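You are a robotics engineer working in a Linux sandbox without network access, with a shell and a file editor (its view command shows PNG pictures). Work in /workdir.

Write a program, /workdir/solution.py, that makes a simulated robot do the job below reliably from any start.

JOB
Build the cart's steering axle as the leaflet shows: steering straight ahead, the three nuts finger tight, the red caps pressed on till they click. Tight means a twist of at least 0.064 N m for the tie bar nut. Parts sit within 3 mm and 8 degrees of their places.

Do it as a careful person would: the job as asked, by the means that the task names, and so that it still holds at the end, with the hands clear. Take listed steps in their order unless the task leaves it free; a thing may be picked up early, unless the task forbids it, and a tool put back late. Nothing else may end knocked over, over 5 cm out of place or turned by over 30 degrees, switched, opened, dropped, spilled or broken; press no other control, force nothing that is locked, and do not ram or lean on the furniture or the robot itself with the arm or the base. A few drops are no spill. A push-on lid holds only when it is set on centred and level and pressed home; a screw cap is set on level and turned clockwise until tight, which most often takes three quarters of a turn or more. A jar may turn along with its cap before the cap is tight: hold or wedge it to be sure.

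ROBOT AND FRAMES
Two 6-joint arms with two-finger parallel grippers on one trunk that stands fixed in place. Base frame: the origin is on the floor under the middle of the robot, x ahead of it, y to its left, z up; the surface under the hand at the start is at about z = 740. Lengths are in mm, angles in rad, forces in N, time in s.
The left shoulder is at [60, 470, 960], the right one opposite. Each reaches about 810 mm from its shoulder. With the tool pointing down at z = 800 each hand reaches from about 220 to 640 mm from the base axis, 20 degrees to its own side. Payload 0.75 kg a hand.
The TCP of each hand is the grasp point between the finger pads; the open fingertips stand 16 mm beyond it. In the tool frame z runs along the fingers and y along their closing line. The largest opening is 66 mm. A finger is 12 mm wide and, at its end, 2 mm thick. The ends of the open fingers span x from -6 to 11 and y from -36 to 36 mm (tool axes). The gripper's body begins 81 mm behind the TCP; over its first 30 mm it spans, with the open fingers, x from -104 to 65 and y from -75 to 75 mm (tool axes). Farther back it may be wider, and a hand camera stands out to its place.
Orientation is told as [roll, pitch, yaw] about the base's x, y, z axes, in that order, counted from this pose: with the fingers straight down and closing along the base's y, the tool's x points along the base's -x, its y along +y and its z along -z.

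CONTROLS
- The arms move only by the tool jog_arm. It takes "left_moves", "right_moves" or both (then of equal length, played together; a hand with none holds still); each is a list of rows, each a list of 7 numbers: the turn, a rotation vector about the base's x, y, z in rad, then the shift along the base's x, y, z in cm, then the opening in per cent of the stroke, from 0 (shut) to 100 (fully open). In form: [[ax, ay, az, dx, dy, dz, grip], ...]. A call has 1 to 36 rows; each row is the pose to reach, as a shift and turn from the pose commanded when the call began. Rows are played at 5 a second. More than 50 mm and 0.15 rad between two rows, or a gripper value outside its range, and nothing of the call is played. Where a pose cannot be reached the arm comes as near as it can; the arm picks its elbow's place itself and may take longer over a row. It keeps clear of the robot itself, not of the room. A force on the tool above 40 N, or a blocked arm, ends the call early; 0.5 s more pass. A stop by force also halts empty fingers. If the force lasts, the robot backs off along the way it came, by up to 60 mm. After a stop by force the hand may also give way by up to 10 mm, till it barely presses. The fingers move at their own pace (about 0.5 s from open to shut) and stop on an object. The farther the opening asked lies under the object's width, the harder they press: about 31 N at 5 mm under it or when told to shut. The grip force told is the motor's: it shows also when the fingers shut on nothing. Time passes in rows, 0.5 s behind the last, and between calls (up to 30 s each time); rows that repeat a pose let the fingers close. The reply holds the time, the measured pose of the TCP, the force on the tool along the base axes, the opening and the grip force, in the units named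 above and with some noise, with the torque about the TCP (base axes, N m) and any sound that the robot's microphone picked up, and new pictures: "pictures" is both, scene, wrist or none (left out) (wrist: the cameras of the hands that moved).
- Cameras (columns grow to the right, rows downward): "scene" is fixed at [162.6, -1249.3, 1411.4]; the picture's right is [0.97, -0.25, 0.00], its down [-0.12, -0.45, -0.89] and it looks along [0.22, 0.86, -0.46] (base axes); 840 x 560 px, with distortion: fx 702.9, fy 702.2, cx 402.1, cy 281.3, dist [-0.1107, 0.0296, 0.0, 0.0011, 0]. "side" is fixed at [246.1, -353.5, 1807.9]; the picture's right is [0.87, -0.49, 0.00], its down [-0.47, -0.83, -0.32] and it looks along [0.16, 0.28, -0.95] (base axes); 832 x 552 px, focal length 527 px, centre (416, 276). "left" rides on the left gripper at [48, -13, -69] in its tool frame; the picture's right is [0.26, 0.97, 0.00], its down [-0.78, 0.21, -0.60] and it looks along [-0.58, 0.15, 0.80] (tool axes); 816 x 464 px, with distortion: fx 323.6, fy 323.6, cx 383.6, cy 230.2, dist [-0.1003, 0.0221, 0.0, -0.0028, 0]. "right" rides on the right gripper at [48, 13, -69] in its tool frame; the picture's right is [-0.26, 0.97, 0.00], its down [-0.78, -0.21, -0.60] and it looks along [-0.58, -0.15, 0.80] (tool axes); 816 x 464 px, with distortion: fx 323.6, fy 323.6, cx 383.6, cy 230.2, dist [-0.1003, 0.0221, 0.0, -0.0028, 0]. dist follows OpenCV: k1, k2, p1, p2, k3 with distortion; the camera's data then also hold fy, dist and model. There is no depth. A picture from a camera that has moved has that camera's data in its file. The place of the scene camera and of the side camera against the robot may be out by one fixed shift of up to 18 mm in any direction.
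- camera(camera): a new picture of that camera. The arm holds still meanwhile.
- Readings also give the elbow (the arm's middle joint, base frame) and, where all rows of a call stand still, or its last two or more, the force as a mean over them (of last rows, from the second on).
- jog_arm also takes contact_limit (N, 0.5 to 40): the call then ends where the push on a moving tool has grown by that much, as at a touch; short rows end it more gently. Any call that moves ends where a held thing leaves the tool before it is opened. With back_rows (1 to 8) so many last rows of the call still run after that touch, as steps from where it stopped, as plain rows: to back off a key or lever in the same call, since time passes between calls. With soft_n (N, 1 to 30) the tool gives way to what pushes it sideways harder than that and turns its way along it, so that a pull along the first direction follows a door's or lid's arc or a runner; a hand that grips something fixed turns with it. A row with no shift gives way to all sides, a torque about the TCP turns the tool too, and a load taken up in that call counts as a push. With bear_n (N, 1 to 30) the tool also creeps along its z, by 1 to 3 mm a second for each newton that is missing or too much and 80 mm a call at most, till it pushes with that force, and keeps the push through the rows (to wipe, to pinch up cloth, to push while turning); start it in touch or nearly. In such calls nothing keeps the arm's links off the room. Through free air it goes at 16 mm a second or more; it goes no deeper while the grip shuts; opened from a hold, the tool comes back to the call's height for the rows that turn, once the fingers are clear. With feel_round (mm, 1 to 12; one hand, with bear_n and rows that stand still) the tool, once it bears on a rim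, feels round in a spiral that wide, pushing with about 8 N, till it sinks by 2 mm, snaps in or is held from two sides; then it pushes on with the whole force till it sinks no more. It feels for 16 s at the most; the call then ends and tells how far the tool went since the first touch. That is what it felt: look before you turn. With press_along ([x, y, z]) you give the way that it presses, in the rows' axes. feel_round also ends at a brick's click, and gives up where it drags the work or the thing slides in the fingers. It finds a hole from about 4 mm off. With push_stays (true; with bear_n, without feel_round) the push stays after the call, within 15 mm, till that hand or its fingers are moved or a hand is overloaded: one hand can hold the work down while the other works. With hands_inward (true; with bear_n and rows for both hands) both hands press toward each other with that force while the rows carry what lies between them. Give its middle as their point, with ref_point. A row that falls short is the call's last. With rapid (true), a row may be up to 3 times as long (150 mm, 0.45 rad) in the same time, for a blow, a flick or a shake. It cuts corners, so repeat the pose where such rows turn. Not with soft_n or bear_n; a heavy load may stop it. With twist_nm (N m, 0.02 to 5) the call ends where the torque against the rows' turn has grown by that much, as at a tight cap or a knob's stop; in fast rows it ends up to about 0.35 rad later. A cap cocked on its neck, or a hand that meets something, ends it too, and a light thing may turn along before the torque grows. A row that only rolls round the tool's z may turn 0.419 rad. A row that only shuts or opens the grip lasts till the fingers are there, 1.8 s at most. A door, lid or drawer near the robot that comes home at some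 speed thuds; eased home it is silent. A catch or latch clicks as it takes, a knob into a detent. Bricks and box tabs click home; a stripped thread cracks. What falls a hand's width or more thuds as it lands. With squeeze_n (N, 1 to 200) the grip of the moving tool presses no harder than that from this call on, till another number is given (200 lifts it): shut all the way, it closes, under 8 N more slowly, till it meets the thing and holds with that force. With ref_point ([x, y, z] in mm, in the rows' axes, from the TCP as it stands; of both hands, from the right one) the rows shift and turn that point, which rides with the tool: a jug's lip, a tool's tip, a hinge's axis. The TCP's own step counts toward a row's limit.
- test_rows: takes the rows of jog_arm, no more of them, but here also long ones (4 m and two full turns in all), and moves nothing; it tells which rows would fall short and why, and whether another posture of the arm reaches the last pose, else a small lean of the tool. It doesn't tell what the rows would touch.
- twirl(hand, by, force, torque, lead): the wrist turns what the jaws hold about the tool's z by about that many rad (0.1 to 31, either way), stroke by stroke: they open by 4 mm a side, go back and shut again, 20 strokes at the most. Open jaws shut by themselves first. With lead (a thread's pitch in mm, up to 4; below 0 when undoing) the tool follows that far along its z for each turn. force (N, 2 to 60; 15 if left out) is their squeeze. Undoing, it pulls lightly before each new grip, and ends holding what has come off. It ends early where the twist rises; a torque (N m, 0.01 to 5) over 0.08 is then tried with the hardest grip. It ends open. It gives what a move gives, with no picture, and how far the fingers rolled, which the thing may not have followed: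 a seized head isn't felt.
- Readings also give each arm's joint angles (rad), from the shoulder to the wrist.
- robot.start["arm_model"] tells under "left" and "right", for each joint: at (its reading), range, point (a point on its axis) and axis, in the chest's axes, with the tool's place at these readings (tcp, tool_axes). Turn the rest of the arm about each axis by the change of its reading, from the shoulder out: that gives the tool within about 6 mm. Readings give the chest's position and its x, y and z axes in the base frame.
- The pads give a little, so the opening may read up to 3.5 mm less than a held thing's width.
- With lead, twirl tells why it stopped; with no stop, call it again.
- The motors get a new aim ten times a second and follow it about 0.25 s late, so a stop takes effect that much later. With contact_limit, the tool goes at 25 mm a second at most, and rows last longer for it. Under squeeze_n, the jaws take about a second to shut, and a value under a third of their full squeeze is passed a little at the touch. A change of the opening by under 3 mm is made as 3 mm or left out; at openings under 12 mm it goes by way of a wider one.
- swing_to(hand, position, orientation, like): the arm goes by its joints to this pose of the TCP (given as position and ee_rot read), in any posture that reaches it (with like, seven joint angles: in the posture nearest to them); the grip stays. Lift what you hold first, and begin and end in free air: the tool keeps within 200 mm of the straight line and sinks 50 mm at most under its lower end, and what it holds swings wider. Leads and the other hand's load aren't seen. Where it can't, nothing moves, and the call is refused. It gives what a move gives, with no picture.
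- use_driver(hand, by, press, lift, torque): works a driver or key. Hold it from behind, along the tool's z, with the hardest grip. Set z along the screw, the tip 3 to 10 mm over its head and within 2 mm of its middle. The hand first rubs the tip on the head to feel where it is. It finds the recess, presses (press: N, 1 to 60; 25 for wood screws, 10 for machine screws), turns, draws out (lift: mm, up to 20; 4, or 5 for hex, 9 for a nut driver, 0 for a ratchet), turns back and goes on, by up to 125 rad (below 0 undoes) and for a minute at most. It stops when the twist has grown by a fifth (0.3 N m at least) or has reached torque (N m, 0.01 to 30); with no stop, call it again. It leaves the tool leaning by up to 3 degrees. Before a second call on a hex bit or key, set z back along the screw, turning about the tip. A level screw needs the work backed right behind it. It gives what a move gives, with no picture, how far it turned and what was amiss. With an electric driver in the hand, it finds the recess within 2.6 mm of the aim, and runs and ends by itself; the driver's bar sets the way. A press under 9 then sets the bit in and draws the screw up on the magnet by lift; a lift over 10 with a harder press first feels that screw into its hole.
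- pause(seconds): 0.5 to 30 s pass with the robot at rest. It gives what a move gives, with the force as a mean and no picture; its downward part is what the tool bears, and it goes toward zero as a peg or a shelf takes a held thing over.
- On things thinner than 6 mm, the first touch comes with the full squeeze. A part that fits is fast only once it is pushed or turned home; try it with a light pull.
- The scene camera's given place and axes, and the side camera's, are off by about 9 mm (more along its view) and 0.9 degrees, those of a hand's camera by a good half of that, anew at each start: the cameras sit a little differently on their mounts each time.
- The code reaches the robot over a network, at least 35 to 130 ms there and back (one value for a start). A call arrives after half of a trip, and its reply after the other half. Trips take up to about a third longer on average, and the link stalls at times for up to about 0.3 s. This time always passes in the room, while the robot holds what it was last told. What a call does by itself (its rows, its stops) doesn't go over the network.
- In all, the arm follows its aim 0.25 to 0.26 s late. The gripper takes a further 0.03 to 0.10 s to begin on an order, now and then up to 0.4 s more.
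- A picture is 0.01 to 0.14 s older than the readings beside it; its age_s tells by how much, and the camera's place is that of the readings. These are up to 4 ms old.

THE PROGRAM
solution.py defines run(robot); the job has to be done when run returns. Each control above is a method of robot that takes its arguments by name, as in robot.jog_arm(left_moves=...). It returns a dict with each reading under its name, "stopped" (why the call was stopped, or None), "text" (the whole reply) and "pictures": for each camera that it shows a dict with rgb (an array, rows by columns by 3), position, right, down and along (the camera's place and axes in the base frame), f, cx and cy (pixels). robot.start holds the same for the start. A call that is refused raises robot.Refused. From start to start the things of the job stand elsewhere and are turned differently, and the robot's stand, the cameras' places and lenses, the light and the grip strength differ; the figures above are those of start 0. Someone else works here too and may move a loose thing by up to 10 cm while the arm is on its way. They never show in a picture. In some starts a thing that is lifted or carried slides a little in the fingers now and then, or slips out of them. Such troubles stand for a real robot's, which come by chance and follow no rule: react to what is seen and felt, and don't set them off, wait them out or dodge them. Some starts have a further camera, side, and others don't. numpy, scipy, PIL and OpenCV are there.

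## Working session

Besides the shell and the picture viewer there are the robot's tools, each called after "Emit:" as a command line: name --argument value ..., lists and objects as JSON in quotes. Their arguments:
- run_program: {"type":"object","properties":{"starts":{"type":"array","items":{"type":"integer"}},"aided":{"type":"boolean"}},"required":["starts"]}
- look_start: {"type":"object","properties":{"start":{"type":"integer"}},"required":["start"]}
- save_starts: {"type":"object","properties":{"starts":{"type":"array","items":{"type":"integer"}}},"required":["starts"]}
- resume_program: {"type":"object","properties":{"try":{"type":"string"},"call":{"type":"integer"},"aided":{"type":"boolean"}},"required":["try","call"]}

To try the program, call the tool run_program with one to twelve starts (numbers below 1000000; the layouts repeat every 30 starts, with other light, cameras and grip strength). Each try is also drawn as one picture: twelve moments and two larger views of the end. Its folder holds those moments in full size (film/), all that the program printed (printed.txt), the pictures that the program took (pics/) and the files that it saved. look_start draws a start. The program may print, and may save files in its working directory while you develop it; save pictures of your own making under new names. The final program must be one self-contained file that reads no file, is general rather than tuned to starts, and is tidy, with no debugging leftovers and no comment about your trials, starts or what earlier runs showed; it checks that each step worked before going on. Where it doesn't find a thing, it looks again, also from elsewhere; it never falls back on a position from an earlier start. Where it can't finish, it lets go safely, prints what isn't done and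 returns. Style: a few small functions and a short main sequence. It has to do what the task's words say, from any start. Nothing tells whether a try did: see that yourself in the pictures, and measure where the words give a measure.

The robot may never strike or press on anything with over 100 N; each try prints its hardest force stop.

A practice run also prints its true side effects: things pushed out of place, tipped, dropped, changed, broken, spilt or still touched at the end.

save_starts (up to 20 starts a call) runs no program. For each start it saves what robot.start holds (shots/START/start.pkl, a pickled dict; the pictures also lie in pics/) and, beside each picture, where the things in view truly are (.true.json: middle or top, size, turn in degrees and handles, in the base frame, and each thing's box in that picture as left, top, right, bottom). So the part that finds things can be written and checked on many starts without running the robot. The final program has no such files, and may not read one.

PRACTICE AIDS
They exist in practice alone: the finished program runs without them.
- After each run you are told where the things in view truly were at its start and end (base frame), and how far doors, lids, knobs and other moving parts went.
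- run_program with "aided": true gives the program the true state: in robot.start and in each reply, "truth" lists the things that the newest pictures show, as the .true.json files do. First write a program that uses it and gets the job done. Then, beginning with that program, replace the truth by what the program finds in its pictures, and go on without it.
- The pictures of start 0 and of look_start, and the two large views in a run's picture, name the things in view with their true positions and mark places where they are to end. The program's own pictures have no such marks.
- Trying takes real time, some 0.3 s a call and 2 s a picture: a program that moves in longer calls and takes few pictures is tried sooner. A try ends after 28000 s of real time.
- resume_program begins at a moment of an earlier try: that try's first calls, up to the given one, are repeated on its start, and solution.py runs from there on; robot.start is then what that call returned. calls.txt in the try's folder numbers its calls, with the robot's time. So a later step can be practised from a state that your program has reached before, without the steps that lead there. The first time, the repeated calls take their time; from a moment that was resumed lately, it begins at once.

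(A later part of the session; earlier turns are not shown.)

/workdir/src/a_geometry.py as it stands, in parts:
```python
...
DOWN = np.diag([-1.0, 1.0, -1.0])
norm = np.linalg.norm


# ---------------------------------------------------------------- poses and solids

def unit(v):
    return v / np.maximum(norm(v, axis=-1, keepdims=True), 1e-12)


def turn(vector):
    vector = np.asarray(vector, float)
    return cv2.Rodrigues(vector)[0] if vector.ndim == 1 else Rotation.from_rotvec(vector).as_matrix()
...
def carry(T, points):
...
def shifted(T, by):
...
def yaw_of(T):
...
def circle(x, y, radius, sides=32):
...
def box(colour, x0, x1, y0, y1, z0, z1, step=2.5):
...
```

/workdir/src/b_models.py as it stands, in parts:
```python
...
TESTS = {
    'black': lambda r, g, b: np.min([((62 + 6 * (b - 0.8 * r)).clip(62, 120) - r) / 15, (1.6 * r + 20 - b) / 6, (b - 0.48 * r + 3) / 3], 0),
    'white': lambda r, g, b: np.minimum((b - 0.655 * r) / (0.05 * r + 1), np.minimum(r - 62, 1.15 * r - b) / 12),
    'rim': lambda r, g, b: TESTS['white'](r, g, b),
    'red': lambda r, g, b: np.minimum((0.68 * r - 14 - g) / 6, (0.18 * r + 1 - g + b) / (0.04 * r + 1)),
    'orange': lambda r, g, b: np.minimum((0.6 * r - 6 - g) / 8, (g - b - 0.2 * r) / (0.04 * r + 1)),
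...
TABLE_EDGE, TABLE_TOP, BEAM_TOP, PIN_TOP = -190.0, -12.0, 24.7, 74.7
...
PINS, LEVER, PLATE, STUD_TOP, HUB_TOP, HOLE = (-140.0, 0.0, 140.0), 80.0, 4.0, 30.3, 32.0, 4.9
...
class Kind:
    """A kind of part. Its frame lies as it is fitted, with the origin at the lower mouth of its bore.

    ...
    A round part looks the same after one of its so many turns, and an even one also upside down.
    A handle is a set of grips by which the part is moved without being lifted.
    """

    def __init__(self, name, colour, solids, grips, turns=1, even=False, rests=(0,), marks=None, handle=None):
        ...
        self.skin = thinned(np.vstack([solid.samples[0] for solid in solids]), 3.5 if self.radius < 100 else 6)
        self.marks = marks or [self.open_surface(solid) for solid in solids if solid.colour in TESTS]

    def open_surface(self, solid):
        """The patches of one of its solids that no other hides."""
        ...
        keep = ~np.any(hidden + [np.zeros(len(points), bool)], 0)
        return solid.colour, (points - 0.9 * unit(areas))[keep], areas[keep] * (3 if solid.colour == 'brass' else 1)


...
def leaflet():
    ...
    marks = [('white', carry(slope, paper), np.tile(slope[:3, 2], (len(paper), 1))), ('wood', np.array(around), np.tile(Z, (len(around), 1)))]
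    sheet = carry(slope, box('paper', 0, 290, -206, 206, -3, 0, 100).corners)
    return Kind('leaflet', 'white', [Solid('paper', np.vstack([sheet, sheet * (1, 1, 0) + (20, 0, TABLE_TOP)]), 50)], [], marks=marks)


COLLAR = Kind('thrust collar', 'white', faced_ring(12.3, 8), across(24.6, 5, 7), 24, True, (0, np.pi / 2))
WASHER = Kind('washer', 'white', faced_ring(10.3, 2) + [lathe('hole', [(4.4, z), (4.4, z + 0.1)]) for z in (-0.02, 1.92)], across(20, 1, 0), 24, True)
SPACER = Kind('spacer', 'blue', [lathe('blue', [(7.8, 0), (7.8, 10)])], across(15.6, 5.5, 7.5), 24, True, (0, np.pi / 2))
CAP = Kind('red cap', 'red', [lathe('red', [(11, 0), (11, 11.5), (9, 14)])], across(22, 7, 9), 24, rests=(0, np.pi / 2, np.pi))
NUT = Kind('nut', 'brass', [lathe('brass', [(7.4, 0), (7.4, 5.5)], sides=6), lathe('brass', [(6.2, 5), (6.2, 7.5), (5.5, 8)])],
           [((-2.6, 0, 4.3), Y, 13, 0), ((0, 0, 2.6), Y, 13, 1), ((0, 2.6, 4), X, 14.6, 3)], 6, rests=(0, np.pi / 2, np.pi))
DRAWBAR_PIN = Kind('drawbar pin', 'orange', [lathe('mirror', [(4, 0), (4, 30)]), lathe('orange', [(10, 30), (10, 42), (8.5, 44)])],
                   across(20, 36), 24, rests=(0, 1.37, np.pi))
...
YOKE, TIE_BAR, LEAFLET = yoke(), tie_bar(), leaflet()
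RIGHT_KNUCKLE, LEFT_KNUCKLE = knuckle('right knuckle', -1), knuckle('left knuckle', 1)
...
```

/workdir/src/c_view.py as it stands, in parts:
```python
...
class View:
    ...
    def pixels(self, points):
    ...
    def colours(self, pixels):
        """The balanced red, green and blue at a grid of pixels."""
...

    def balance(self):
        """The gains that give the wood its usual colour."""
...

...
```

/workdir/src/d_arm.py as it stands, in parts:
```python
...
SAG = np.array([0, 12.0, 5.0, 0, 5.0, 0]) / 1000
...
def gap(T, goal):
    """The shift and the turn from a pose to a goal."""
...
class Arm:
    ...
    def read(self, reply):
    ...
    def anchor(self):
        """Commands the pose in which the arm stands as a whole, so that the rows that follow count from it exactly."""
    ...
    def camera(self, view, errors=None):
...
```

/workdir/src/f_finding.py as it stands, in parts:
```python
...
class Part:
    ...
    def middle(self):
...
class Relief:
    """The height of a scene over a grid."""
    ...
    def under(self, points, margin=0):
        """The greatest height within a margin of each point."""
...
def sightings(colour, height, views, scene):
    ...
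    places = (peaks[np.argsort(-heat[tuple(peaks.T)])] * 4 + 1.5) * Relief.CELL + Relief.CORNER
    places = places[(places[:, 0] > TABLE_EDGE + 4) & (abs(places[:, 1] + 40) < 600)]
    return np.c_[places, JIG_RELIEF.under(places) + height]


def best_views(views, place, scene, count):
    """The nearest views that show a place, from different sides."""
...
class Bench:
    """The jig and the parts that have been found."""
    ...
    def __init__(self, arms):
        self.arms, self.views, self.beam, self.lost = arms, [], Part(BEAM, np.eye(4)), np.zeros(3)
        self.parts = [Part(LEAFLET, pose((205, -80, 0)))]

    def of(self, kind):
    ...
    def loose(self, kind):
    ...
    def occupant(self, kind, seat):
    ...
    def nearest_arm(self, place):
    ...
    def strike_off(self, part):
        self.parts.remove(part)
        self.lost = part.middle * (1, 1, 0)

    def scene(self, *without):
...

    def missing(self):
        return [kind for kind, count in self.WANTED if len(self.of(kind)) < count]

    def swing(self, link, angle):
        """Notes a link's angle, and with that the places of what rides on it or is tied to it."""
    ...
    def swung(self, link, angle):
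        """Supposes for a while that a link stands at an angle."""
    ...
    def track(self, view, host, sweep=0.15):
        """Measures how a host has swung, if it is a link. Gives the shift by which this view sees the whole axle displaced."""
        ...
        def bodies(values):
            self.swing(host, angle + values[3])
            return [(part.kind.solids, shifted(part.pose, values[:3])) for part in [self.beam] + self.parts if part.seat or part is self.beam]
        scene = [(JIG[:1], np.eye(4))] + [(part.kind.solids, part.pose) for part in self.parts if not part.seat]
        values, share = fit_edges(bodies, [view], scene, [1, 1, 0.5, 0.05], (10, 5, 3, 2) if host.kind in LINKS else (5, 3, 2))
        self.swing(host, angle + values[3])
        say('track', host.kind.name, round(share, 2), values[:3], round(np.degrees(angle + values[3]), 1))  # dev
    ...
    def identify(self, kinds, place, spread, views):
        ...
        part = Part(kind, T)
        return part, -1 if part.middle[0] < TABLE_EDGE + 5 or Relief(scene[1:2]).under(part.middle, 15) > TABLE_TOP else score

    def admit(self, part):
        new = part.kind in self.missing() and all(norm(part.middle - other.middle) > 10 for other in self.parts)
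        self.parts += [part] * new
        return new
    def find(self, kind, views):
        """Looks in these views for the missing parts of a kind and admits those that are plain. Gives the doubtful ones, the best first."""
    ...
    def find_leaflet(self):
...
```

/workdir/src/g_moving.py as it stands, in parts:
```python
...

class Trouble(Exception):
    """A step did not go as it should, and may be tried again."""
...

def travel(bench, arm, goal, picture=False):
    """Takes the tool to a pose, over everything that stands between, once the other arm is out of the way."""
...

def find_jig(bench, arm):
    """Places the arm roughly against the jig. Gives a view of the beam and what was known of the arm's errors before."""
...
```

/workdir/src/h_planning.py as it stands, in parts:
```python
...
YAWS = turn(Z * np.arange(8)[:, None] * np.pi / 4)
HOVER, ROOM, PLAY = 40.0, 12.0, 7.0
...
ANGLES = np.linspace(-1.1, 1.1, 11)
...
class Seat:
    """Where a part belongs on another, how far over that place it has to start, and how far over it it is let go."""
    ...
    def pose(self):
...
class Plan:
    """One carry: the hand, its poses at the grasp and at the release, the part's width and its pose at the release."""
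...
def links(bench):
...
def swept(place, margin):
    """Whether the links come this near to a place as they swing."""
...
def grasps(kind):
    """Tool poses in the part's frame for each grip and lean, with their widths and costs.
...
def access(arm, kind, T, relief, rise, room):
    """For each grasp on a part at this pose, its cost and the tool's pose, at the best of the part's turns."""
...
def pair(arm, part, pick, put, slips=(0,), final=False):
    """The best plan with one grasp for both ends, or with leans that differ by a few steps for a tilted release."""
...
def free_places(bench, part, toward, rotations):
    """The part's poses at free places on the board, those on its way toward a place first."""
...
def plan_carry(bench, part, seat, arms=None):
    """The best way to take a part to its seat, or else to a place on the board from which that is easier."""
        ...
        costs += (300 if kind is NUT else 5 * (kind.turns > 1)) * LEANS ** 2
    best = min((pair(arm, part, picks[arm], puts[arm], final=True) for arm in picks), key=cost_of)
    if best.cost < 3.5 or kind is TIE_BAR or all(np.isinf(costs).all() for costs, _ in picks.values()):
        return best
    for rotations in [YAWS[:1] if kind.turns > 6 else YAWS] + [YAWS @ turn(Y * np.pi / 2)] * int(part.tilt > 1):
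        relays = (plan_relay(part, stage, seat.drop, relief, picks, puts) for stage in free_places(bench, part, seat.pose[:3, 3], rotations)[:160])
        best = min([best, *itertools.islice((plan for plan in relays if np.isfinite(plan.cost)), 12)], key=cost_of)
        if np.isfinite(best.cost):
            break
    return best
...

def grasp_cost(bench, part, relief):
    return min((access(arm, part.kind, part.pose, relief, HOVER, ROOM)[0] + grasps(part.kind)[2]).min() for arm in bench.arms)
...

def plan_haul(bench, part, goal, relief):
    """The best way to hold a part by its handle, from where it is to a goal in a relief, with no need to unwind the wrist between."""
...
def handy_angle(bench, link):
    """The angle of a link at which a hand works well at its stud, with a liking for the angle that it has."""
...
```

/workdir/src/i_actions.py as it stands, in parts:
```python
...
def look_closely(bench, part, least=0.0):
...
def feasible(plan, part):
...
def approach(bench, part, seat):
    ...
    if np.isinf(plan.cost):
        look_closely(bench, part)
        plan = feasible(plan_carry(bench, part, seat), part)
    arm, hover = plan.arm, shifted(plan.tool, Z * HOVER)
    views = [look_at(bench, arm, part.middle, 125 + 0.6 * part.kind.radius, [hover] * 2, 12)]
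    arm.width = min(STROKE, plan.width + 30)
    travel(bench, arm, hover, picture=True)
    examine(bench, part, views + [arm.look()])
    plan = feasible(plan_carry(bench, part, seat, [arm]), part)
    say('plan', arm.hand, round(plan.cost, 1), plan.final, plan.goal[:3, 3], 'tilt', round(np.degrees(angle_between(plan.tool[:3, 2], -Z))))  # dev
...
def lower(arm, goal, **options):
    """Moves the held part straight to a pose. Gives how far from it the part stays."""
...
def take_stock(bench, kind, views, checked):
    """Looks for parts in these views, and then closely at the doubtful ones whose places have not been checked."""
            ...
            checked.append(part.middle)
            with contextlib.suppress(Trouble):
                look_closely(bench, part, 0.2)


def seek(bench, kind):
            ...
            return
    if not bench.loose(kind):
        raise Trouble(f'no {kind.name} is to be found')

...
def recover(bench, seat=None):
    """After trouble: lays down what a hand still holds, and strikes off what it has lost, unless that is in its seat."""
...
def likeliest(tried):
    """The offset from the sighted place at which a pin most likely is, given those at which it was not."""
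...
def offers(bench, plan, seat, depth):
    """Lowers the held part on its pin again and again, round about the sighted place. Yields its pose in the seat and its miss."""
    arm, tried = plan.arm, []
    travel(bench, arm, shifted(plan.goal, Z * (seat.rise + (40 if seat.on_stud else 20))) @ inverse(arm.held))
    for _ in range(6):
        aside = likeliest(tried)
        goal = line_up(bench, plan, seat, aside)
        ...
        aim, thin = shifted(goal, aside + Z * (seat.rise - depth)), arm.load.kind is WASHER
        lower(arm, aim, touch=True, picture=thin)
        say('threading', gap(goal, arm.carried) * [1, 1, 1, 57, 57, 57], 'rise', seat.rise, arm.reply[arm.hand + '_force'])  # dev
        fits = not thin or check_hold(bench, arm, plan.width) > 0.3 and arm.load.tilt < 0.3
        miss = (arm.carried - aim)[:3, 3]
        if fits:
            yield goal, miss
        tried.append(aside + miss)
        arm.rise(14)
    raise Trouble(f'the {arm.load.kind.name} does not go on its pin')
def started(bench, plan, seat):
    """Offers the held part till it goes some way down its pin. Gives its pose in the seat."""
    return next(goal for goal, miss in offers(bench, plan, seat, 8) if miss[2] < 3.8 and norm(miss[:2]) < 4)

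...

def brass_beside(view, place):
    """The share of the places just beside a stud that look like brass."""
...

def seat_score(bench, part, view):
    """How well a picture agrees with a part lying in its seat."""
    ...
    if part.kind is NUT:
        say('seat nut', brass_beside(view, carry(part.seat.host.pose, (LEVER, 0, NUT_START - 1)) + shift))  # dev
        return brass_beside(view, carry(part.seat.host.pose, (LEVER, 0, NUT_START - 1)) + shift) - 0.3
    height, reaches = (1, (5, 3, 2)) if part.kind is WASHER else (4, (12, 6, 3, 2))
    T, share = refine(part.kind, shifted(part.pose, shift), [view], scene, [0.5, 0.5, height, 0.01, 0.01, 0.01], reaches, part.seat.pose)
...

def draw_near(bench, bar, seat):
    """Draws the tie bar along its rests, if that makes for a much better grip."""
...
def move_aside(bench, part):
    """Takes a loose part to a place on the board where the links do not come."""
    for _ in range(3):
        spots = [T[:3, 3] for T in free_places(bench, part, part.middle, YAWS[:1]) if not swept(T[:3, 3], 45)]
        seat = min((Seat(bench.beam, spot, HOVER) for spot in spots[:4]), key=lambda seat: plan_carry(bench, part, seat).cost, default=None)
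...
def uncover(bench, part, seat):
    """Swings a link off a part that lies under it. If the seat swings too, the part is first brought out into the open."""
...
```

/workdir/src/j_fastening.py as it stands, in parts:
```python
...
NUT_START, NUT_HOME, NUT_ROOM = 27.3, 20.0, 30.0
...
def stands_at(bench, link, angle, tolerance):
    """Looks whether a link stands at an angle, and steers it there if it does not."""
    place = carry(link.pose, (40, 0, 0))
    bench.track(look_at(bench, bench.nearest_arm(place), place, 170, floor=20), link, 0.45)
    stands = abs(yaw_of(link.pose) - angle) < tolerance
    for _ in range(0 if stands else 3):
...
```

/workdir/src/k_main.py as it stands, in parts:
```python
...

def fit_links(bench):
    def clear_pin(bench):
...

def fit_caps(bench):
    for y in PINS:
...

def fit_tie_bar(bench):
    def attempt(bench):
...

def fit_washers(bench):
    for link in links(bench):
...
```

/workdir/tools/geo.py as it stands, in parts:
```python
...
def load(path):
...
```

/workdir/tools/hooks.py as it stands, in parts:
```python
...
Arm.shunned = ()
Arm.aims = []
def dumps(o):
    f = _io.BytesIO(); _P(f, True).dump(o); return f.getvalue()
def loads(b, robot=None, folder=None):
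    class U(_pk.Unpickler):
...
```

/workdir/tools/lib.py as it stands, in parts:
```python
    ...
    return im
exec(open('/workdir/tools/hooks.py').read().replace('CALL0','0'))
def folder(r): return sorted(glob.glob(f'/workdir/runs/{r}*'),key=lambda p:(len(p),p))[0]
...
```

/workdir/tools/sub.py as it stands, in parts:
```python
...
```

View /workdir/v/a.png

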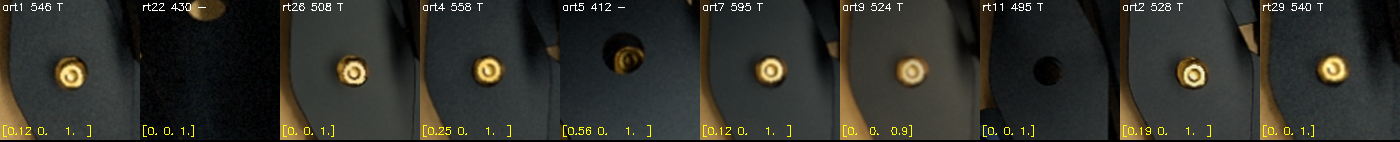

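```bash
cd /workdir; python3 - <<'E'
exec(open('/workdir/tools/sub.py').read())
# models
sub('b','''    A handle is a set of grips by which the part is moved without being lifted.
''','''    A handle is a set of grips by which the part is moved without being lifted.
    Rough grips lie off the middle, and only serve to get a round part out of a corner.
''')
sub('b','''        self.marks = marks or [self.open_surface(solid) for solid in solids if solid.colour in TESTS]
''','''        self.marks = marks or [self.mark(colour) for colour in TESTS if any(solid.colour == colour for solid in solids)]

    @functools.cached_property
    def rough(self):
        grips = [(point + aside, closing, width, cost) for point, closing, width, cost in self.grips
                 for aside in (4 * Z, -4 * Z, 4 * np.cross(closing, Z), -4 * np.cross(closing, Z))]
        return Kind(self.name, self.colour, self.solids, grips, self.turns, marks=[None])

    def mark(self, colour):
        """A colour with the middles and areas of the patches that show it."""
        return colour, *map(np.vstack, zip(*[self.open_surface(solid) for solid in self.solids if solid.colour == colour]))
''')
sub('b',"        return solid.colour, (points - 0.9 * unit(areas))[keep]","        return (points - 0.9 * unit(areas))[keep]")
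sub('b',"box('paper', 0, 290, -206, 206, -3, 0, 100)","box('paper', 0, 305, -226, 226, -3, 0, 100)")
# finding
sub('f',"places = places[(places[:, 0] > TABLE_EDGE + 4) & (abs(places[:, 1] + 40) < 600)]","places = places[(places[:, 0] > TABLE_EDGE + 4) & (places[:, 0] < 330) & (abs(places[:, 1] + 40) < 600)]")
sub('f',"Relief(scene[1:2]).under(part.middle, 15) > TABLE_TOP","Relief(scene[1:2]).under(part.middle, 24) > TABLE_TOP")
sub('f','''        self.parts = [Part(LEAFLET, pose((205, -80, 0)))]
''','''        self.parts, self.avoided, self.misfits = [Part(LEAFLET, pose((205, -80, 0)))], [], 0
''')
sub('f','''        self.parts.remove(part)
        self.lost = part.middle * (1, 1, 0)
''','''        self.parts = [other for other in self.parts if other is not part]
        self.lost = part.middle * (1, 1, 0)
''')
sub('f','''        new = part.kind in self.missing() and all(norm(part.middle - other.middle) > 10 for other in self.parts)
''','''        new = (part.kind in self.missing() and all(norm(part.middle - other.middle) > 10 for other in self.parts)
               and all(norm(part.middle - place) > 25 for place in self.avoided))
''')
sub('f','''        self.swing(host, angle + values[3])
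        say('track',''','''        self.swing(host, angle + values[3])
        self.misfits = self.misfits + 1 if share < 0.2 else 0
        if self.misfits > 7:
            raise Stuck('the axle no longer stands as it was built')
        say('track',''')
sub('f','''    def missing(self):''','''    def covers(self, part, margin):
        """Whether the axle hangs over a part on the board, so that lifting the part would hook it."""
        axle = Relief([(other.kind.solids, other.pose) for other in self.parts if other.seat])
        return part.middle[2] < BEAM_TOP and axle.under(carry(part.pose, part.kind.skin), margin).max() > BEAM_TOP + 9

    def missing(self):''')
cut('g','class Trouble(Exception):','def travel(','')
sub('a','''norm = np.linalg.norm

''','''norm = np.linalg.norm


class Trouble(Exception):
    """A step did not go as it should, and may be tried again."""


class Stuck(Exception):
    """The job cannot be finished."""

''')
sub('c','''    def balance(self):''','''    def share(self, points, *colours):
        """The share of a grid of points that show one of these colours."""
        channels = self.colours(self.pixels(points))
        return np.any([TESTS[colour](*channels) > 0 for colour in colours], 0).mean()

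    def balance(self):''')
# planning
sub('h','''    best = min((pair(arm, part, picks[arm], puts[arm], final=True) for arm in picks), key=cost_of)
    if best.cost < 3.5 or kind is TIE_BAR or all(np.isinf(costs).all() for costs, _ in picks.values()):
        return best
''','''    best = min((pair(arm, part, picks[arm], puts[arm], final=True) for arm in picks), key=cost_of)
    if bench.covers(part, 7.5):
        return Plan(np.inf, best.arm, best.tool)
    if all(np.isinf(costs).all() for costs, _ in picks.values()):
        return min((plan_dislodging(bench, arm, part) for arm in picks), key=cost_of) if kind.turns > 1 else best
    if best.cost < 3.5 or kind is TIE_BAR:
        return best
''')
cut('h','def grasp_cost(','def plan_haul','''def plan_dislodging(bench, arm, part):
    """The best way to take a part that no proper grip reaches, and to lay it on a free place near by."""
    rough, relief, best = Part(part.kind.rough, part.pose), bench.relief(), Plan(np.inf, arm, None)
    pick = access(arm, rough.kind, part.pose, relief, HOVER, ROOM)
    if np.isfinite(pick[0]).any():
        for stage in free_places(bench, part, part.middle, YAWS[::2] @ part.pose[:3, :3])[:12]:
            best = min(best, pair(arm, rough, pick, access(arm, rough.kind, stage, relief, HOVER, ROOM)), key=cost_of)
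    best.cost += 20
    return best


def grasp_cost(bench, part):
    if bench.covers(part, 7.5):
        return np.inf
    relief, costs = bench.relief(), grasps(part.kind)[2] + 3 * bench.covers(part, 15)
    return min((access(arm, part.kind, part.pose, relief, HOVER, ROOM)[0] + costs).min() for arm in bench.arms)


def plan_uncovering(bench, part):
    """The link that hinders the grasp on a part and an angle at which it does so least, if there is such a link."""
    if not swept(part.middle, 70):
        return None
    best, least = None, grasp_cost(bench, part) - 1.8
    for link in bench.of(YOKE) if bench.tied else [link for link in links(bench) if link.seat and norm(link.middle - part.middle) < 170]:
        for angle in ANGLES:
            change = abs(angle - yaw_of(link.pose))
            with bench.swung(link, angle):
                cost = grasp_cost(bench, part) + 0.3 * change
            if cost < least and change > 0.1:
                best, least = (link, angle), cost
    return best


''')
# actions
sub('i','''        look_closely(bench, part)
        plan = feasible(plan_carry(bench, part, seat), part)
''','''        try:
            look_closely(bench, part)
            plan = feasible(plan_carry(bench, part, seat), part)
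        except Trouble:
            bench.strike_off(part)
            bench.avoided.append(part.middle)
            raise
''')
sub('i','''    if not bench.loose(kind):
        raise Trouble(f'no {kind.name} is to be found')''','''    bench.avoided = []
    if not bench.loose(kind):
        raise Trouble(f'no {kind.name} is to be found')''')
sub('i','''    for _ in range(6):
        aside = likeliest(tried)''','''    for _ in range(3 if arm.load.kind is TIE_BAR else 6):
        aside = likeliest(tried)''')
sub('i','''        lower(arm, aim, touch=True, picture=thin)
''','''        left = lower(arm, aim, touch=True, picture=thin)[2]
        if 3.8 < left < 6 < seat.rise:
            say('half in', gap(goal, arm.carried) * [1, 1, 1, 57, 57, 57], arm.reply[arm.hand + '_force'])  # dev
            lower(arm, shifted(aim, -aside / 2 - 5 * Z), touch=True, picture=thin)
''')
sub('i','''        miss = (arm.carried - aim)[:3, 3]
        if fits:
            yield goal, miss
        tried.append(aside + miss)
''','''        reached = (arm.carried - goal)[:3, 3]
        if fits:
            yield goal, reached
        tried.append(reached)
''')
sub('i',"Yields its pose in the seat and its miss.","Yields its pose in the seat and its offset.")
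sub('i',"next(goal for goal, miss in offers(bench, plan, seat, 8) if miss[2] < 3.8 and norm(miss[:2]) < 4)","next(goal for goal, offset in offers(bench, plan, seat, 8) if offset[2] < seat.rise - 4.2 and norm(offset[:2]) < 4.5)")
cut('i','def brass_beside(','def seat_score','''def facing(view, place, asides, heights):
    """A grid of points on the upright plane through a place that faces a camera."""
    side = unit(np.cross(place - view.eye, Z))
    return place + np.array([[Z * height + side * aside for aside in asides] for height in heights])


''')
sub('i','''        say('seat nut', brass_beside(view, carry(part.seat.host.pose, (LEVER, 0, NUT_START - 1)) + shift))  # dev
        return brass_beside(view, carry(part.seat.host.pose, (LEVER, 0, NUT_START - 1)) + shift) - 0.3
''','''        beside = facing(view, carry(part.seat.host.pose, (LEVER, 0, NUT_START - 1)) + shift, (-5.8, -5, 5, 5.8), (-3, -1, 1, 3))
        say('seat nut', view.share(beside, 'brass'))  # dev
        return view.share(beside, 'brass') - 0.3
''')
sub('i','''def draw_near(''','''def passes_bar(bench, link):
    """Looks whether a link's stud stands out of the tie bar, with no spacer to be seen round its foot."""
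    views = []
    for _ in range(3):
        views.append(observe(bench, link, LEVER, views))
        place = carry(link.pose, (LEVER, 0, 18)) + bench.track(views[-1], link)
        stud, foot = facing(views[-1], place, (-2.5, -1, 1, 2.5), (3, 5, 7, 9)), place + [np.c_[circle(0, 0, 7), np.zeros(32)]]
        say('passes', link.kind.name, views[-1].share(stud, 'brass', 'white'), views[-1].share(foot, 'blue'))  # dev
        if views[-1].share(stud, 'brass', 'white') > 0.4 and views[-1].share(foot, 'blue') < 0.2:
            return True
    return False


def draw_near(''')
sub('i',"free_places(bench, part, part.middle, YAWS[:1]) if not swept","free_places(bench, part, part.middle * Y + 300 * X, YAWS[:1]) if not swept")
sub('i','''"""Takes a loose part to a place on the board where the links do not come."""''','''"""Takes a loose part to a place on the board where the links do not come, away from the table's edge."""''')
sub('g','''def find_jig(''','''def observe(bench, link, along=40, earlier=()):
    """Measures a link's angle from a picture of a place along its lever, and gives that picture."""
    place = carry(link.pose, X * along)
    view = look_at(bench, bench.nearest_arm(place), place, 170, [view.tool for view in earlier], 20)
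    bench.track(view, link, 0.45)
    return view


def find_jig(''')
sub('j','''    place = carry(link.pose, (40, 0, 0))
    bench.track(look_at(bench, bench.nearest_arm(place), place, 170, floor=20), link, 0.45)
''','''    observe(bench, link)
''')
cut('k','def fit_links(','def fit_caps','''def clear_way(bench):
    """Moves aside the drawbar pin, which the links could knock over, and small parts that no swing of them would uncover."""
    recover(bench)
    if DRAWBAR_PIN in bench.missing():
        seek(bench, DRAWBAR_PIN)
    for part in bench.loose(CAP) + bench.loose(SPACER) + bench.loose(NUT) + bench.loose(DRAWBAR_PIN):
        if part.kind is DRAWBAR_PIN or min(norm(part.middle[:2] - (0, y)) for y in PINS) < 55:
            move_aside(bench, part)


def fit_links(bench):
    insist(bench, clear_way)
    for kind, y in ((YOKE, PINS[1]), (RIGHT_KNUCKLE, PINS[0]), (LEFT_KNUCKLE, PINS[2])):
        insist(bench, fit, kind, Seat(bench.beam, (0, y, BEAM_TOP + 8), 42))


''')
cut('k','def fit_tie_bar(','def fit_washers','''def tie_links(bench, seat):
    """Sets the links parallel and fits the tie bar. If it lies amiss on the axle, it first goes back to its rests."""
    recover(bench, seat)
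    if not bench.occupant(TIE_BAR, seat):
        for bar in bench.loose(TIE_BAR):
            if bar.middle[2] > BEAM_TOP:
                for link in links(bench):
                    observe(bench, link)
                pick_up(bench, bar, approach(bench, bar, seat))
                recover(bench)
        set_steering(bench, handy_angle(bench, seat.host), 0.012)
    bar = fit(bench, TIE_BAR, seat, slide_bar_on)
    if not all(passes_bar(bench, link) for link in links(bench)):
        bar.seat = None
        raise Trouble('the tie bar is not on all three studs')


def fit_tie_bar(bench):
    insist(bench, tie_links, Seat(bench.of(YOKE)[0], (LEVER, 0, 14), STUD_TOP - 14))


''')
sub('k','''    with contextlib.suppress(Trouble):
        recover(bench)
    for arm in bench.arms:''','''    with contextlib.suppress(Trouble, Stuck):
        recover(bench)
    for arm in bench.arms:''')
sub('/workdir/tools/hooks.py',"Arm.aims = []\n","Arm.aims = []\nBench.avoided = []\nBench.misfits = 0\n")
E
cat tools/plan.py; cat tools/stock.py
```

```text
"""plan.py STATE...: plays the whole job on the planner alone"""
exec(open('/workdir/tools/lib.py').read())
out=[]
def approach(bench,part,seat): return feasible(plan_carry(bench,part,seat),part)
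def pick_up(bench,part,plan):
    plan.arm.load,plan.arm.held=part,inverse(plan.tool)@part.pose;out.append('%s:%s%.1f(%d/%d)%s'%(part.kind.name.split()[-1][:4],plan.arm.hand[0],plan.cost,np.degrees(angle_between(plan.tool[:3,2],-Z)),np.degrees(angle_between(plan.release[:3,2],-Z)),'' if plan.final else '~'))
def set_down(bench,arm,goal,width):
    p=arm.load;ax=goal[:3,2];R=righting(ax)@goal[:3,:3] if ax[2]>.6 else righting(np.r_[0,0,1.])@turn(unit(np.cross(ax,ax*(1,1,0))+1e-9)*angle_between(ax,ax*(1,1,0)))@goal[:3,:3]
    p.pose=squared(p.kind,rested(p.kind,posed(p.kind,carry(goal,p.kind.middle),R),bench.relief()));arm.load=None
def put(bench,plan,seat):
    p=plan.arm.load;p.pose,p.seat=plan.goal,seat;plan.arm.load=None
def stands_at(bench,link,angle,tol):
    if abs(yaw_of(link.pose)-angle)<tol: return True
    for _ in range(3):
        plan,held,aim=plan_swing(bench,link,angle);feasible(plan,link);out.append('steer-%s:%s%.1f>%d'%(held.kind.name[0],plan.arm.hand[0],plan.cost,np.degrees(aim)))
        bench.swing(held,aim)
        if abs(aim-angle)<.2: break
    for l in links(bench) if bench.tied else []: l.pose=pose(l.pose[:3,3],turn(Z*angle))
    bench.swing(link,angle);return False
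_fit=fit
def fit(bench,kind,seat,method=None): return _fit(bench,kind,seat,put)
def press_home(bench,cap): pass
def tighten(bench,nut,angle):
    p=plan_touch(bench,carry(nut.seat.host.pose,(LEVER,0,NUT_HOME)));out.append('turn:%.2f'%p.cost)
def take_hold(bench,part,plan): out.append('haul:%.1f'%plan.cost)
def let_go(*a): pass
def look_at(*a,**k): pass
def examine(*a): pass
def seek(bench,kind): raise Stuck('missing '+kind.name)
Arm.slide=Arm.trim=lambda *a,**k:None
mark=lambda *a:None
say=lambda *a:out.append(' '.join(map(str,a)))
_print=print
for f in sys.argv[1:]:
    b=loads(open(f,'rb').read());out.clear();t=time.time();print=lambda s:out.append('!!'+s[17:])
    for step,words in STEPS[1:]:
        try: step(b)
        except Stuck as e: out.append('STUCK '+str(e));break
    _print(f,'%.0fs'%(time.time()-t),' '.join(out),'\n',flush=True)
"""stock.py RUN...: redo take_stock on logged survey views; saves v/stock_N.pkl; compares with the truth"""
exec(open('/workdir/tools/lib.py').read())
NAME={'thrust collar':COLLAR,'link spacer':SPACER,'kingpin cap':CAP,'tie bar nut':NUT,'tie bar washer':WASHER,'drawbar pin':DRAWBAR_PIN,'steering yoke':YOKE,'left steering knuckle':LEFT_KNUCKLE,'right steering knuckle':RIGHT_KNUCKLE,'steering tie bar':TIE_BAR}
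for r in sys.argv[1:]:
    s=int(r.split('start')[1]);V=surveyed(r+'/' if 0 else r);b=getstate(r);b.parts=b.parts[:1];out=[]
    say=lambda *a:out.append(a)
    t=time.time();b.take_stock(V,b.missing());open(f'v/stock_{s}.pkl','wb').write(dumps(b))
    print(r,'%.0fs'%(time.time()-t),'missing',[k.name for k in b.missing()])
    print('   low',[(a[1][-6:],a[3][:2].tolist(),a[4]) for a in out if -0.3<a[4]<0.5])
    for t in truth(s):
        k=NAME.get(t['name'])
        if k:
            p=min(b.of(k),key=lambda p:norm(p.middle-t['p']),default=None)
            if p is None or norm((p.middle-t['p'])[:2])>(5 if k.turns>1 else 22): print('   NOT',t['name'],t['p'],t.get('tilt'))
            elif abs(np.degrees(p.tilt)-(min(t.get('tilt',0),180-t.get('tilt',0)) if k.even else t.get('tilt',0)))>20: print('   TILT',t['name'],t['p'],t.get('tilt'),round(np.degrees(p.tilt)))
```

```bash
cd /workdir; python3 - <<'E'
exec(open('/workdir/tools/sub.py').read())
sub('/workdir/tools/plan.py',"def look_at(*a,**k): pass\n","def look_at(*a,**k): pass\ndef observe(*a): pass\ndef look_closely(*a): pass\ndef passes_bar(*a): return True\n")
sub('/workdir/tools/plan.py',"for step,words in STEPS[1:]:","for step,words in STEPS[max(1,b.rank):]:")
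sub('/workdir/tools/stock.py',"b.take_stock(V,b.missing());","doubt=[p for k in b.missing() for p in b.find(k,V)];")
sub('/workdir/tools/stock.py',"b.parts=b.parts[:1];","b.parts=b.parts[:1];b.views=V;b.find_leaflet();")
sub('/workdir/tools/stock.py',"print('   low',[(a[1][-6:],a[3][:2].tolist(),a[4]) for a in out if -0.3<a[4]<0.5])","print('   doubtful',[(p.kind.name[-6:],p.middle[:2].round().tolist()) for p in doubt],'nuts',[p.middle[:2].round().tolist() for p in b.of(NUT)])")
E
f(){ ls runs/027_start$1/state_* | head -1; }; (timeout 560 python3 tools/stock.py 027_start18 027_start21 027_start23 027_start11 > /tmp/st.txt 2>&1 &); timeout 560 python3 tools/plan.py $(f 3) $(f 20) runs/027_start24/state_0958.pkl $(f 15); cat /tmp/st.txt
```

```text
runs/027_start3/state_0040.pkl 115s coll:l3.0(2/7)~ coll:r0.3(0/0) coll:l2.4(15/14) coll:l4.7(22/29) yoke:r0.7(5/7) knuc:r1.6(7/7) knuc:l1.3(0/0) uncover red cap [-80.2   36.37   7.2 ] yoke 0.2200000000000002 steer-y:r0.4>12 cap:r0.3(0/0) cap:l2.8(14/14) uncover red cap [-13.67 194.25   6.9 ] left knuckle -0.8800000000000001 steer-l:l1.2>-50 cap:l0.4(0/0) spac:r1.6(7/7) steer-y:r1.4>-63 spac:l3.6(7/7)~ spac:r0.3(0/0) steer-l:l1.4>37 spac:l11.9(22/45)~ spac:l0.3(0/0) steer-r:r0.7>-63 steer-l:l1.3>-63 bar:r5.0(30/30) wash:r0.3(0/0) wash:r0.3(0/0) steer-y:r1.4>37 wash:r2.9(0/0)~ wash:l0.6(0/0) nut:r3.0(0/0)~ nut:l0.5(0/0) turn:0.00 steer-y:r1.4>-63 nut:r25.3(44/29)~ nut:r12.4(22/45)~ nut:r0.6(0/0) turn:0.00 nut:r25.2(29/44)~ nut:r10.6(30/45)~ nut:r0.3(0/0) turn:0.00 steer-y:r1.5>0 pin:r0.3(0/0) 

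runs/027_start20/state_0043.pkl 69s coll:l2.9(0/0)~ coll:r0.3(0/0) coll:l2.5(15/14) coll:l0.5(0/0) yoke:r1.0(8/0) knuc:r1.2(7/7) knuc:l1.4(0/0) cap:r0.3(0/0) cap:r10.1(29/45)~ cap:r0.7(0/0) uncover red cap [ -3.76 202.23   6.74] left knuckle -0.66 steer-l:l1.3>-37 cap:l0.3(0/0) spac:l2.6(0/0)~ spac:r0.3(0/0) steer-y:r1.4>-63 spac:l2.6(0/0)~ spac:r0.3(0/0) steer-l:l1.4>37 spac:l1.9(7/7) steer-r:r0.7>-63 steer-l:l1.4>-63 bar:r4.9(30/30) wash:r0.3(0/0) wash:r0.3(0/0) steer-y:r1.3>37 wash:r2.9(0/0)~ wash:l0.6(0/0) nut:r2.9(0/0)~ nut:l0.6(0/0) turn:0.00 steer-y:r1.3>-63 nut:r0.3(0/0) turn:0.00 nut:r0.6(0/0) turn:0.00 steer-y:r1.4>0 pin:r0.3(0/0) 

runs/027_start24/state_0958.pkl 5s nut:r24.5(5/5)~ nut:r12.4(45/29)~ nut:r0.3(0/0) turn:0.00 steer-l:l5.0>1 pin:r0.3(0/0) 

runs/027_start15/state_0038.pkl 62s coll:l2.9(0/0)~ coll:r0.6(0/0) coll:l2.9(0/0)~ coll:r0.6(0/0) coll:l3.9(22/22) pin:r0.3(0/0) yoke:r0.4(5/0) knuc:r6.4(9/37) knuc:l2.8(0/0) cap:r0.3(0/0) cap:r1.4(7/7) cap:l0.8(7/7) spac:l2.9(0/0)~ spac:r0.6(0/0) steer-y:r0.7>-50 spac:l2.9(0/0)~ spac:r0.6(0/0) steer-l:l2.5>63 spac:l1.4(7/7) steer-r:r0.6>-50 steer-l:l3.3>-50 bar:r3.5(22/22) wash:r0.3(0/0) wash:r0.3(0/0) steer-y:r0.6>63 wash:r3.2(0/0)~ wash:l0.6(0/0) nut:r3.0(7/7)~ nut:l0.3(0/0) turn:0.02 steer-y:r0.6>-50 nut:r0.3(0/0) turn:0.00 nut:r0.3(0/0) turn:0.00 steer-y:r0.7>0 pin:r0.3(0/0) 

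027_start18 55s missing ['nut']
   doubtful [] nuts [[76.0, -279.0], [142.0, -240.0]]
   NOT tie bar nut [ -86. -435.   -8.] 0
027_start21 47s missing ['spacer', 'nut']
   doubtful [('spacer', [-110.0, 315.0]), ('spacer', [-68.0, 11.0]), ('spacer', [-16.0, 419.0]), ('washer', [-43.0, -233.0]), ('washer', [-43.0, -233.0]), ('washer', [-71.0, 7.0]), ('washer', [-43.0, -336.0]), ('nut', [12.0, -478.0]), ('nut', [-76.0, -341.0])] nuts [[-91.0, -470.0]]
   NOT link spacer [-112.  315.    5.] 0
   NOT tie bar washer [ -45. -232.   10.] 0
   NOT link spacer [-70.  11.   5.] 0
   NOT link spacer [-18. 419.   5.] 0
   NOT tie bar nut [  10. -478.   -8.] 0
027_start23 51s missing ['spacer', 'nut']
   doubtful [('spacer', [-116.0, 274.0]), ('nut', [-33.0, -478.0]), ('nut', [56.0, -465.0])] nuts [[177.0, -234.0]]
   NOT link spacer [-118.  274.    5.] 0
   TILT link spacer [-89.  49.   5.] 0 90
   TILT tie bar nut [ 175. -234.    4.] 0 180
027_start11 41s missing []
   doubtful [] nuts [[155.0, -289.0], [105.0, -358.0], [64.0, -393.0]]
```

```bash
cd /workdir
for s in 21 23; do grep "identify spacer\|identify washer" runs/027_start$s/printed.txt | cut -c1-100 | head -8; done; python3 tools/ev.py 027_start21 examine 47 62 -e -n 150
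```

```text
[39 127s] identify spacer [-66.  10.] [-68.  11.   5.] 0.29 0
[39 127s] identify spacer [-108.  316.] [-110.  315.    5.] 0.42 0
[39 127s] identify spacer [-18. 424.] [-16. 419.   5.] 0.24 0
[47 179s] identify washer [ -43. -232.] [ -43. -233.   10.] 0.4 0
[47 179s] identify washer [ -43. -284.] [ -43. -284.   10.] 0.85 0
[47 179s] identify washer [ -43. -336.] [ -43. -336.   10.] 0.93 0
[47 179s] identify washer [240. -62.] [244. -65.  -7.] 0.66 19
[47 179s] identify washer [ -42. -242.] [ -43. -233.   10.] 0.42 0
[39 124s] identify spacer [-90.  52.] [-88.  49.   8.] 0.61 90
[39 124s] identify spacer [-120.  274.] [-116.  274.    5.] 0.2 0
[39 124s] identify spacer [  0. 442.] [  2. 439.  -7.] 0.58 0
[41 161s] identify washer [ -43. -232.] [ -43. -233.   10.] 0.87 0
[41 161s] identify washer [ -43. -284.] [ -43. -285.   10.] 0.82 0
[41 161s] identify washer [ -43. -336.] [ -43. -337.   10.] 0.75 0
```

View /workdir/v/a.png

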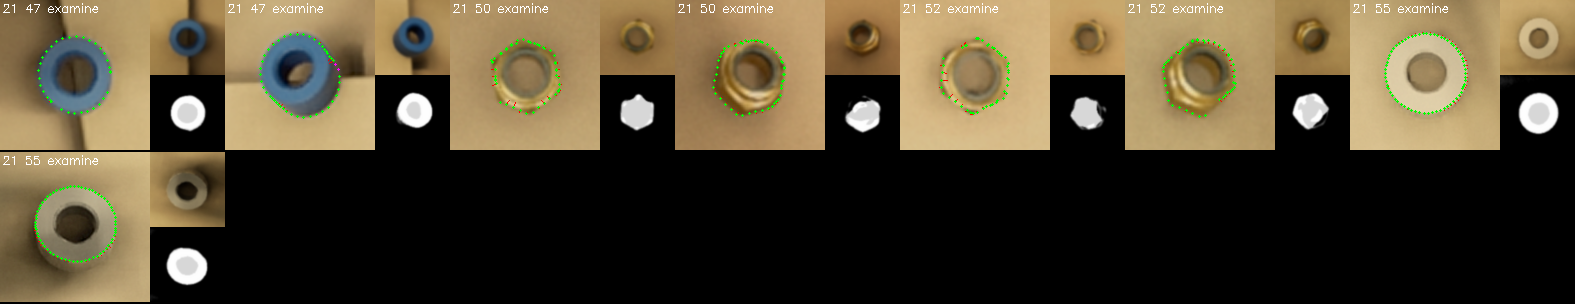

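```bash
cd /workdir; python3 - <<'E'
exec(open('/workdir/tools/lib.py').read())
b=loads(open('v/stock_21.pkl','rb').read());V=surveyed('027_start21')
print(b.parts[0].pose[:2,3],np.degrees(yaw_of(b.parts[0].pose)))
print([(p.kind.name[-6:],p.middle.round(),round(np.degrees(p.tilt))) for p in b.parts if p.kind in(WASHER,COLLAR)])
ims=[]
for p in b.of(WASHER)+b.of(COLLAR):
    for v in best_views(V,p.middle,b.scene(p),3): ims.append(overlay(v,p.kind,p.pose,b.scene(p),r=30,n=90))
tile(ims)
E
```

```text
[292.31  88.7 ] -17.589390190745704
[('washer', array([ -43., -284.,   10.]), 0), ('washer', array([ -43., -336.,   10.]), 0), ('collar', array([ 55., 236.,   4.]), 0), ('collar', array([83., 75.,  4.]), 0), ('collar', array([ 47., 415.,   4.]), 0), ('washer', array([-17., 419.,   7.]), 39)]
```

View /workdir/v/a.png

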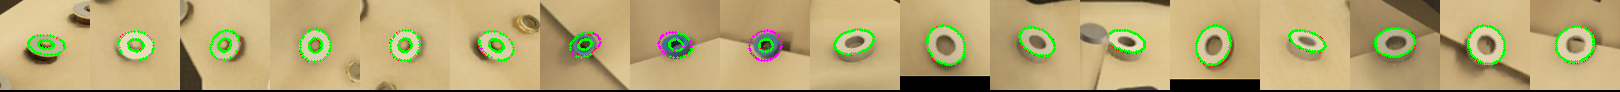

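```bash
cd /workdir; ls runs/027_start2 | grep -v state; cat > /tmp/ny.py <<'E'
exec(open('/workdir/tools/lib.py').read())
import re
for r in sys.argv[1:]:
    L=getlog(r);txt=open(folder(r)+'/printed.txt').read();out=[];last=None
    first=int(re.findall(r'\[(\d+) \d+s\] MARK tighten',txt)[0])
    for n,name,k,o in L['calls']:
        T=o.get('truth',[]);nut=[t for t in T if 'nut' in t['name'] and 805<t['centre'][2]<810.5]
        lk=[t for t in T if 'knuckle' in t['name'] or 'yoke' in t['name']]
        if nut and lk and n>first:
            l=min(lk,key=lambda t:abs(t['centre'][1]-nut[0]['centre'][1]));rel=(nut[0]['yaw']-l['yaw'])%360
            if last is None or abs(rel-last[0])>2.5 or abs(l['yaw']-last[1])>12: out.append((n,round(rel),round(l['yaw'])));last=(rel,l['yaw'])
    print(r,[m for m in re.findall(r'\[(\d+) \d+s\] MARK (?:tighten|set_st)',txt)][1:],out[-14:])
E
python3 /tmp/ny.py 027_start2 027_start16 026_start5 026_start13 027_start24 026_start22
```

```text
calls.txt
film
film.png
log.pkl
pics
printed.txt
solution.py
027_start2 ['650', '747', '828', '883', '926'] [(791, 37, -148), (798, 224, -155), (806, 212, -158), (891, 212, -143), (892, 212, -126), (893, 211, -108), (894, 212, -92)]
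027_start16 ['672', '767', '880', '943', '988'] [(715, 12, -34), (721, 150, -33), (759, 151, -19), (835, 151, -32), (836, 150, -48), (837, 151, -65), (838, 150, -81), (839, 151, -98), (840, 151, -113), (952, 151, -93)]
026_start5 ['572', '682', '827', '883', '929'] [(866, 208, -146), (872, 27, -147), (891, 28, -133), (892, 28, -118), (893, 28, -101)]
026_start13 ['731', '850', '947', '1006', '1059'] [(787, 345, -32), (794, 336, -29), (807, 336, -45), (808, 336, -62), (809, 336, -79), (810, 336, -96), (822, 336, -116), (823, 336, -132), (824, 336, -148), (981, 336, -161), (1014, 336, -144), (1015, 336, -127), (1016, 336, -110), (1017, 336, -94)]
027_start24 ['763', '871'] [(803, 325, -31), (810, 86, -30), (817, 83, -31), (828, 82, -44), (829, 83, -61), (830, 83, -78), (831, 83, -95), (843, 83, -116), (844, 83, -132), (845, 83, -149)]
026_start22 ['590', '700', '802', '862', '898'] [(844, 106, -102), (851, 226, -105), (870, 226, -91)]
```

```bash
cd /workdir; python3 tools/build.py 2400 /tmp/rk4.py v/s0/state_0034.pkl; timeout 400 python3 tools/dry.py | tail -8 | cut -c1-200; cat /tmp/rk4.py
```

```text
resume at 34
[114 0s] track beam 0.07 [-0.62  0.02  0.01] 0.0
[115 0s] lined up [0. 0.] [ 0.   0.  45.5 -0.   0.  -0. ]
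[116 0s] threading [ 0. -0. 34. -0. -0.  0.] rise 42 [0.7, -0.2, -0.4]
[117 0s] down 0 [ 0. -0. 18. -0. -0.  0.] [0.7, -0.2, -0.4]
[118 0s] down 0 [ 0.  0.  2.  0. -0. -0.] [0.7, -0.2, -0.4]
Stopped, as the axle no longer stands as it was built. Not done: the yoke and the knuckles, the red caps, the spacers, the tie bar, the washers, the nuts, the drawbar pin, steering straight ahead.
[123 0s] MARK end
real s 14 cpu s 21
def fixup(b):
    b.rank = 1
    for a in b.arms:
        a.lead = -SAG; a.anchor()
```

```bash
cd /workdir; cat > tools/rk.py <<'E'
Bench.misfits = property(lambda s: 0, lambda s, v: None)
def fixup(b):
    b.rank = 1
    for a in b.arms:
        a.lead = -SAG; a.anchor()
E
python3 tools/build.py 2400 tools/rk.py v/s0/state_0034.pkl; timeout 500 python3 tools/dry.py > /tmp/dry.txt 2>&1; tail -5 /tmp/dry.txt | cut -c1-200; grep -c Trying /tmp/dry.txt; grep "Trying\|Error\|passes" /tmp/dry.txt | sort | uniq -c | head; cat tools/dry.py | head -50
```

```text
resume at 34
[117 0s] down 0 [ 0. -0. 18. -0. -0.  0.] [0.7, -0.2, -0.4]
[118 0s] down 0 [ 0.  0.  2.  0. -0. -0.] [0.7, -0.2, -0.4]
Stopped, as the axle no longer stands as it was built. Not done: the yoke and the knuckles, the red caps, the spacers, the tie bar, the washers, the nuts, the drawbar pin, steering straight ahead.
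[123 0s] MARK end
real s 13 cpu s 20
0
"""Dry run of the built solution against a mock with joint play and sag (no contact, no real pictures): catches crashes only."""
import sys,re,os,tempfile,importlib.util
sys.path.insert(0,'/workdir/tools');import mock
spec=importlib.util.spec_from_file_location('m','/workdir/solution.py');m=importlib.util.module_from_spec(spec);spec.loader.exec_module(m)
import numpy as np
B=m.loads(m._zl.decompress(m._b64.b64decode(m.STATE)));A={a.hand:a for a in B.arms}
class M(mock.Mock):
    def __init__(s):
        super().__init__();s.s0=s.start;s.c={h:a.command.copy() for h,a in A.items()};s.q={h:a.q.copy() for h,a in A.items()};s.sync()
    def sync(s):
        for h,a in A.items(): T=m.forward(s.q[h]);s.p[h]=T[:3,3]+a.mounted;s.R[h]=T[:3,:3]
    def jog_arm(s,left_moves=None,right_moves=None,pictures=None,**k):
        hs=[]
        for h,rows in(('left',left_moves),('right',right_moves)):
            if rows is None: continue
            a=np.array([[0]*7]+rows,float);assert 1<=len(rows)<=36;assert np.linalg.norm(np.diff(a[:,3:6],axis=0),axis=1).max()<=5.0001
            T=m.forward(s.c[h])
            for r in a[1:]:
                s.c[h]=m.backward(m.pose(T[:3,3]+r[3:6]*10,m.turn(r[:3])@T[:3,:3]));s.q[h]=np.clip(s.q[h],s.c[h]+m.SAG-m.FRICTION,s.c[h]+m.SAG+m.FRICTION)
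            s.g[h]=max(a[-1,6]*.66,13);hs.append(h)
        s.sync();return {**s.reply(hs if pictures else ()),**({'heard':'snap'} if 'bear_n' in k else {}),**({'stopped':'twist'} if 'twist_nm' in k and len(left_moves or right_moves)>20 else {})}
    def swing_to(s,hand,position,orientation,like):
        h=hand;s.c[h]=m.backward(m.pose(np.array(position)-A[h].mounted,m.Rotation.from_euler('xyz',orientation).as_matrix()@m.DOWN));s.q[h]=np.clip(s.q[h],s.c[h]+m.SAG-m.FRICTION,s.c[h]+m.SAG+m.FRICTION);s.sync();return s.reply()
r0=M()
class W:
    Refused=r0.Refused;start=r0.reply()
    def __getattr__(s,n): return getattr(r0,n)
m.examine=lambda *a:None
def ch(bench,arm,w): arm.look();arm.opening=w;return 1
m.check_hold=ch;m.Arm.holds=lambda s,w:True
_t=m.Bench.track
def tr(s,v,h,*x):
    a=m.yaw_of(h.pose);_t(s,v,h);s.swing(h,a);return np.zeros(3)
m.Bench.track=tr
_c=m.seat_score
m.seat_score=lambda *a:(_c(*a),1)[1]
_b=m.bites
m.bites=lambda a:(_b(a),True)[1]
os.chdir(tempfile.mkdtemp());m.run(W())
```

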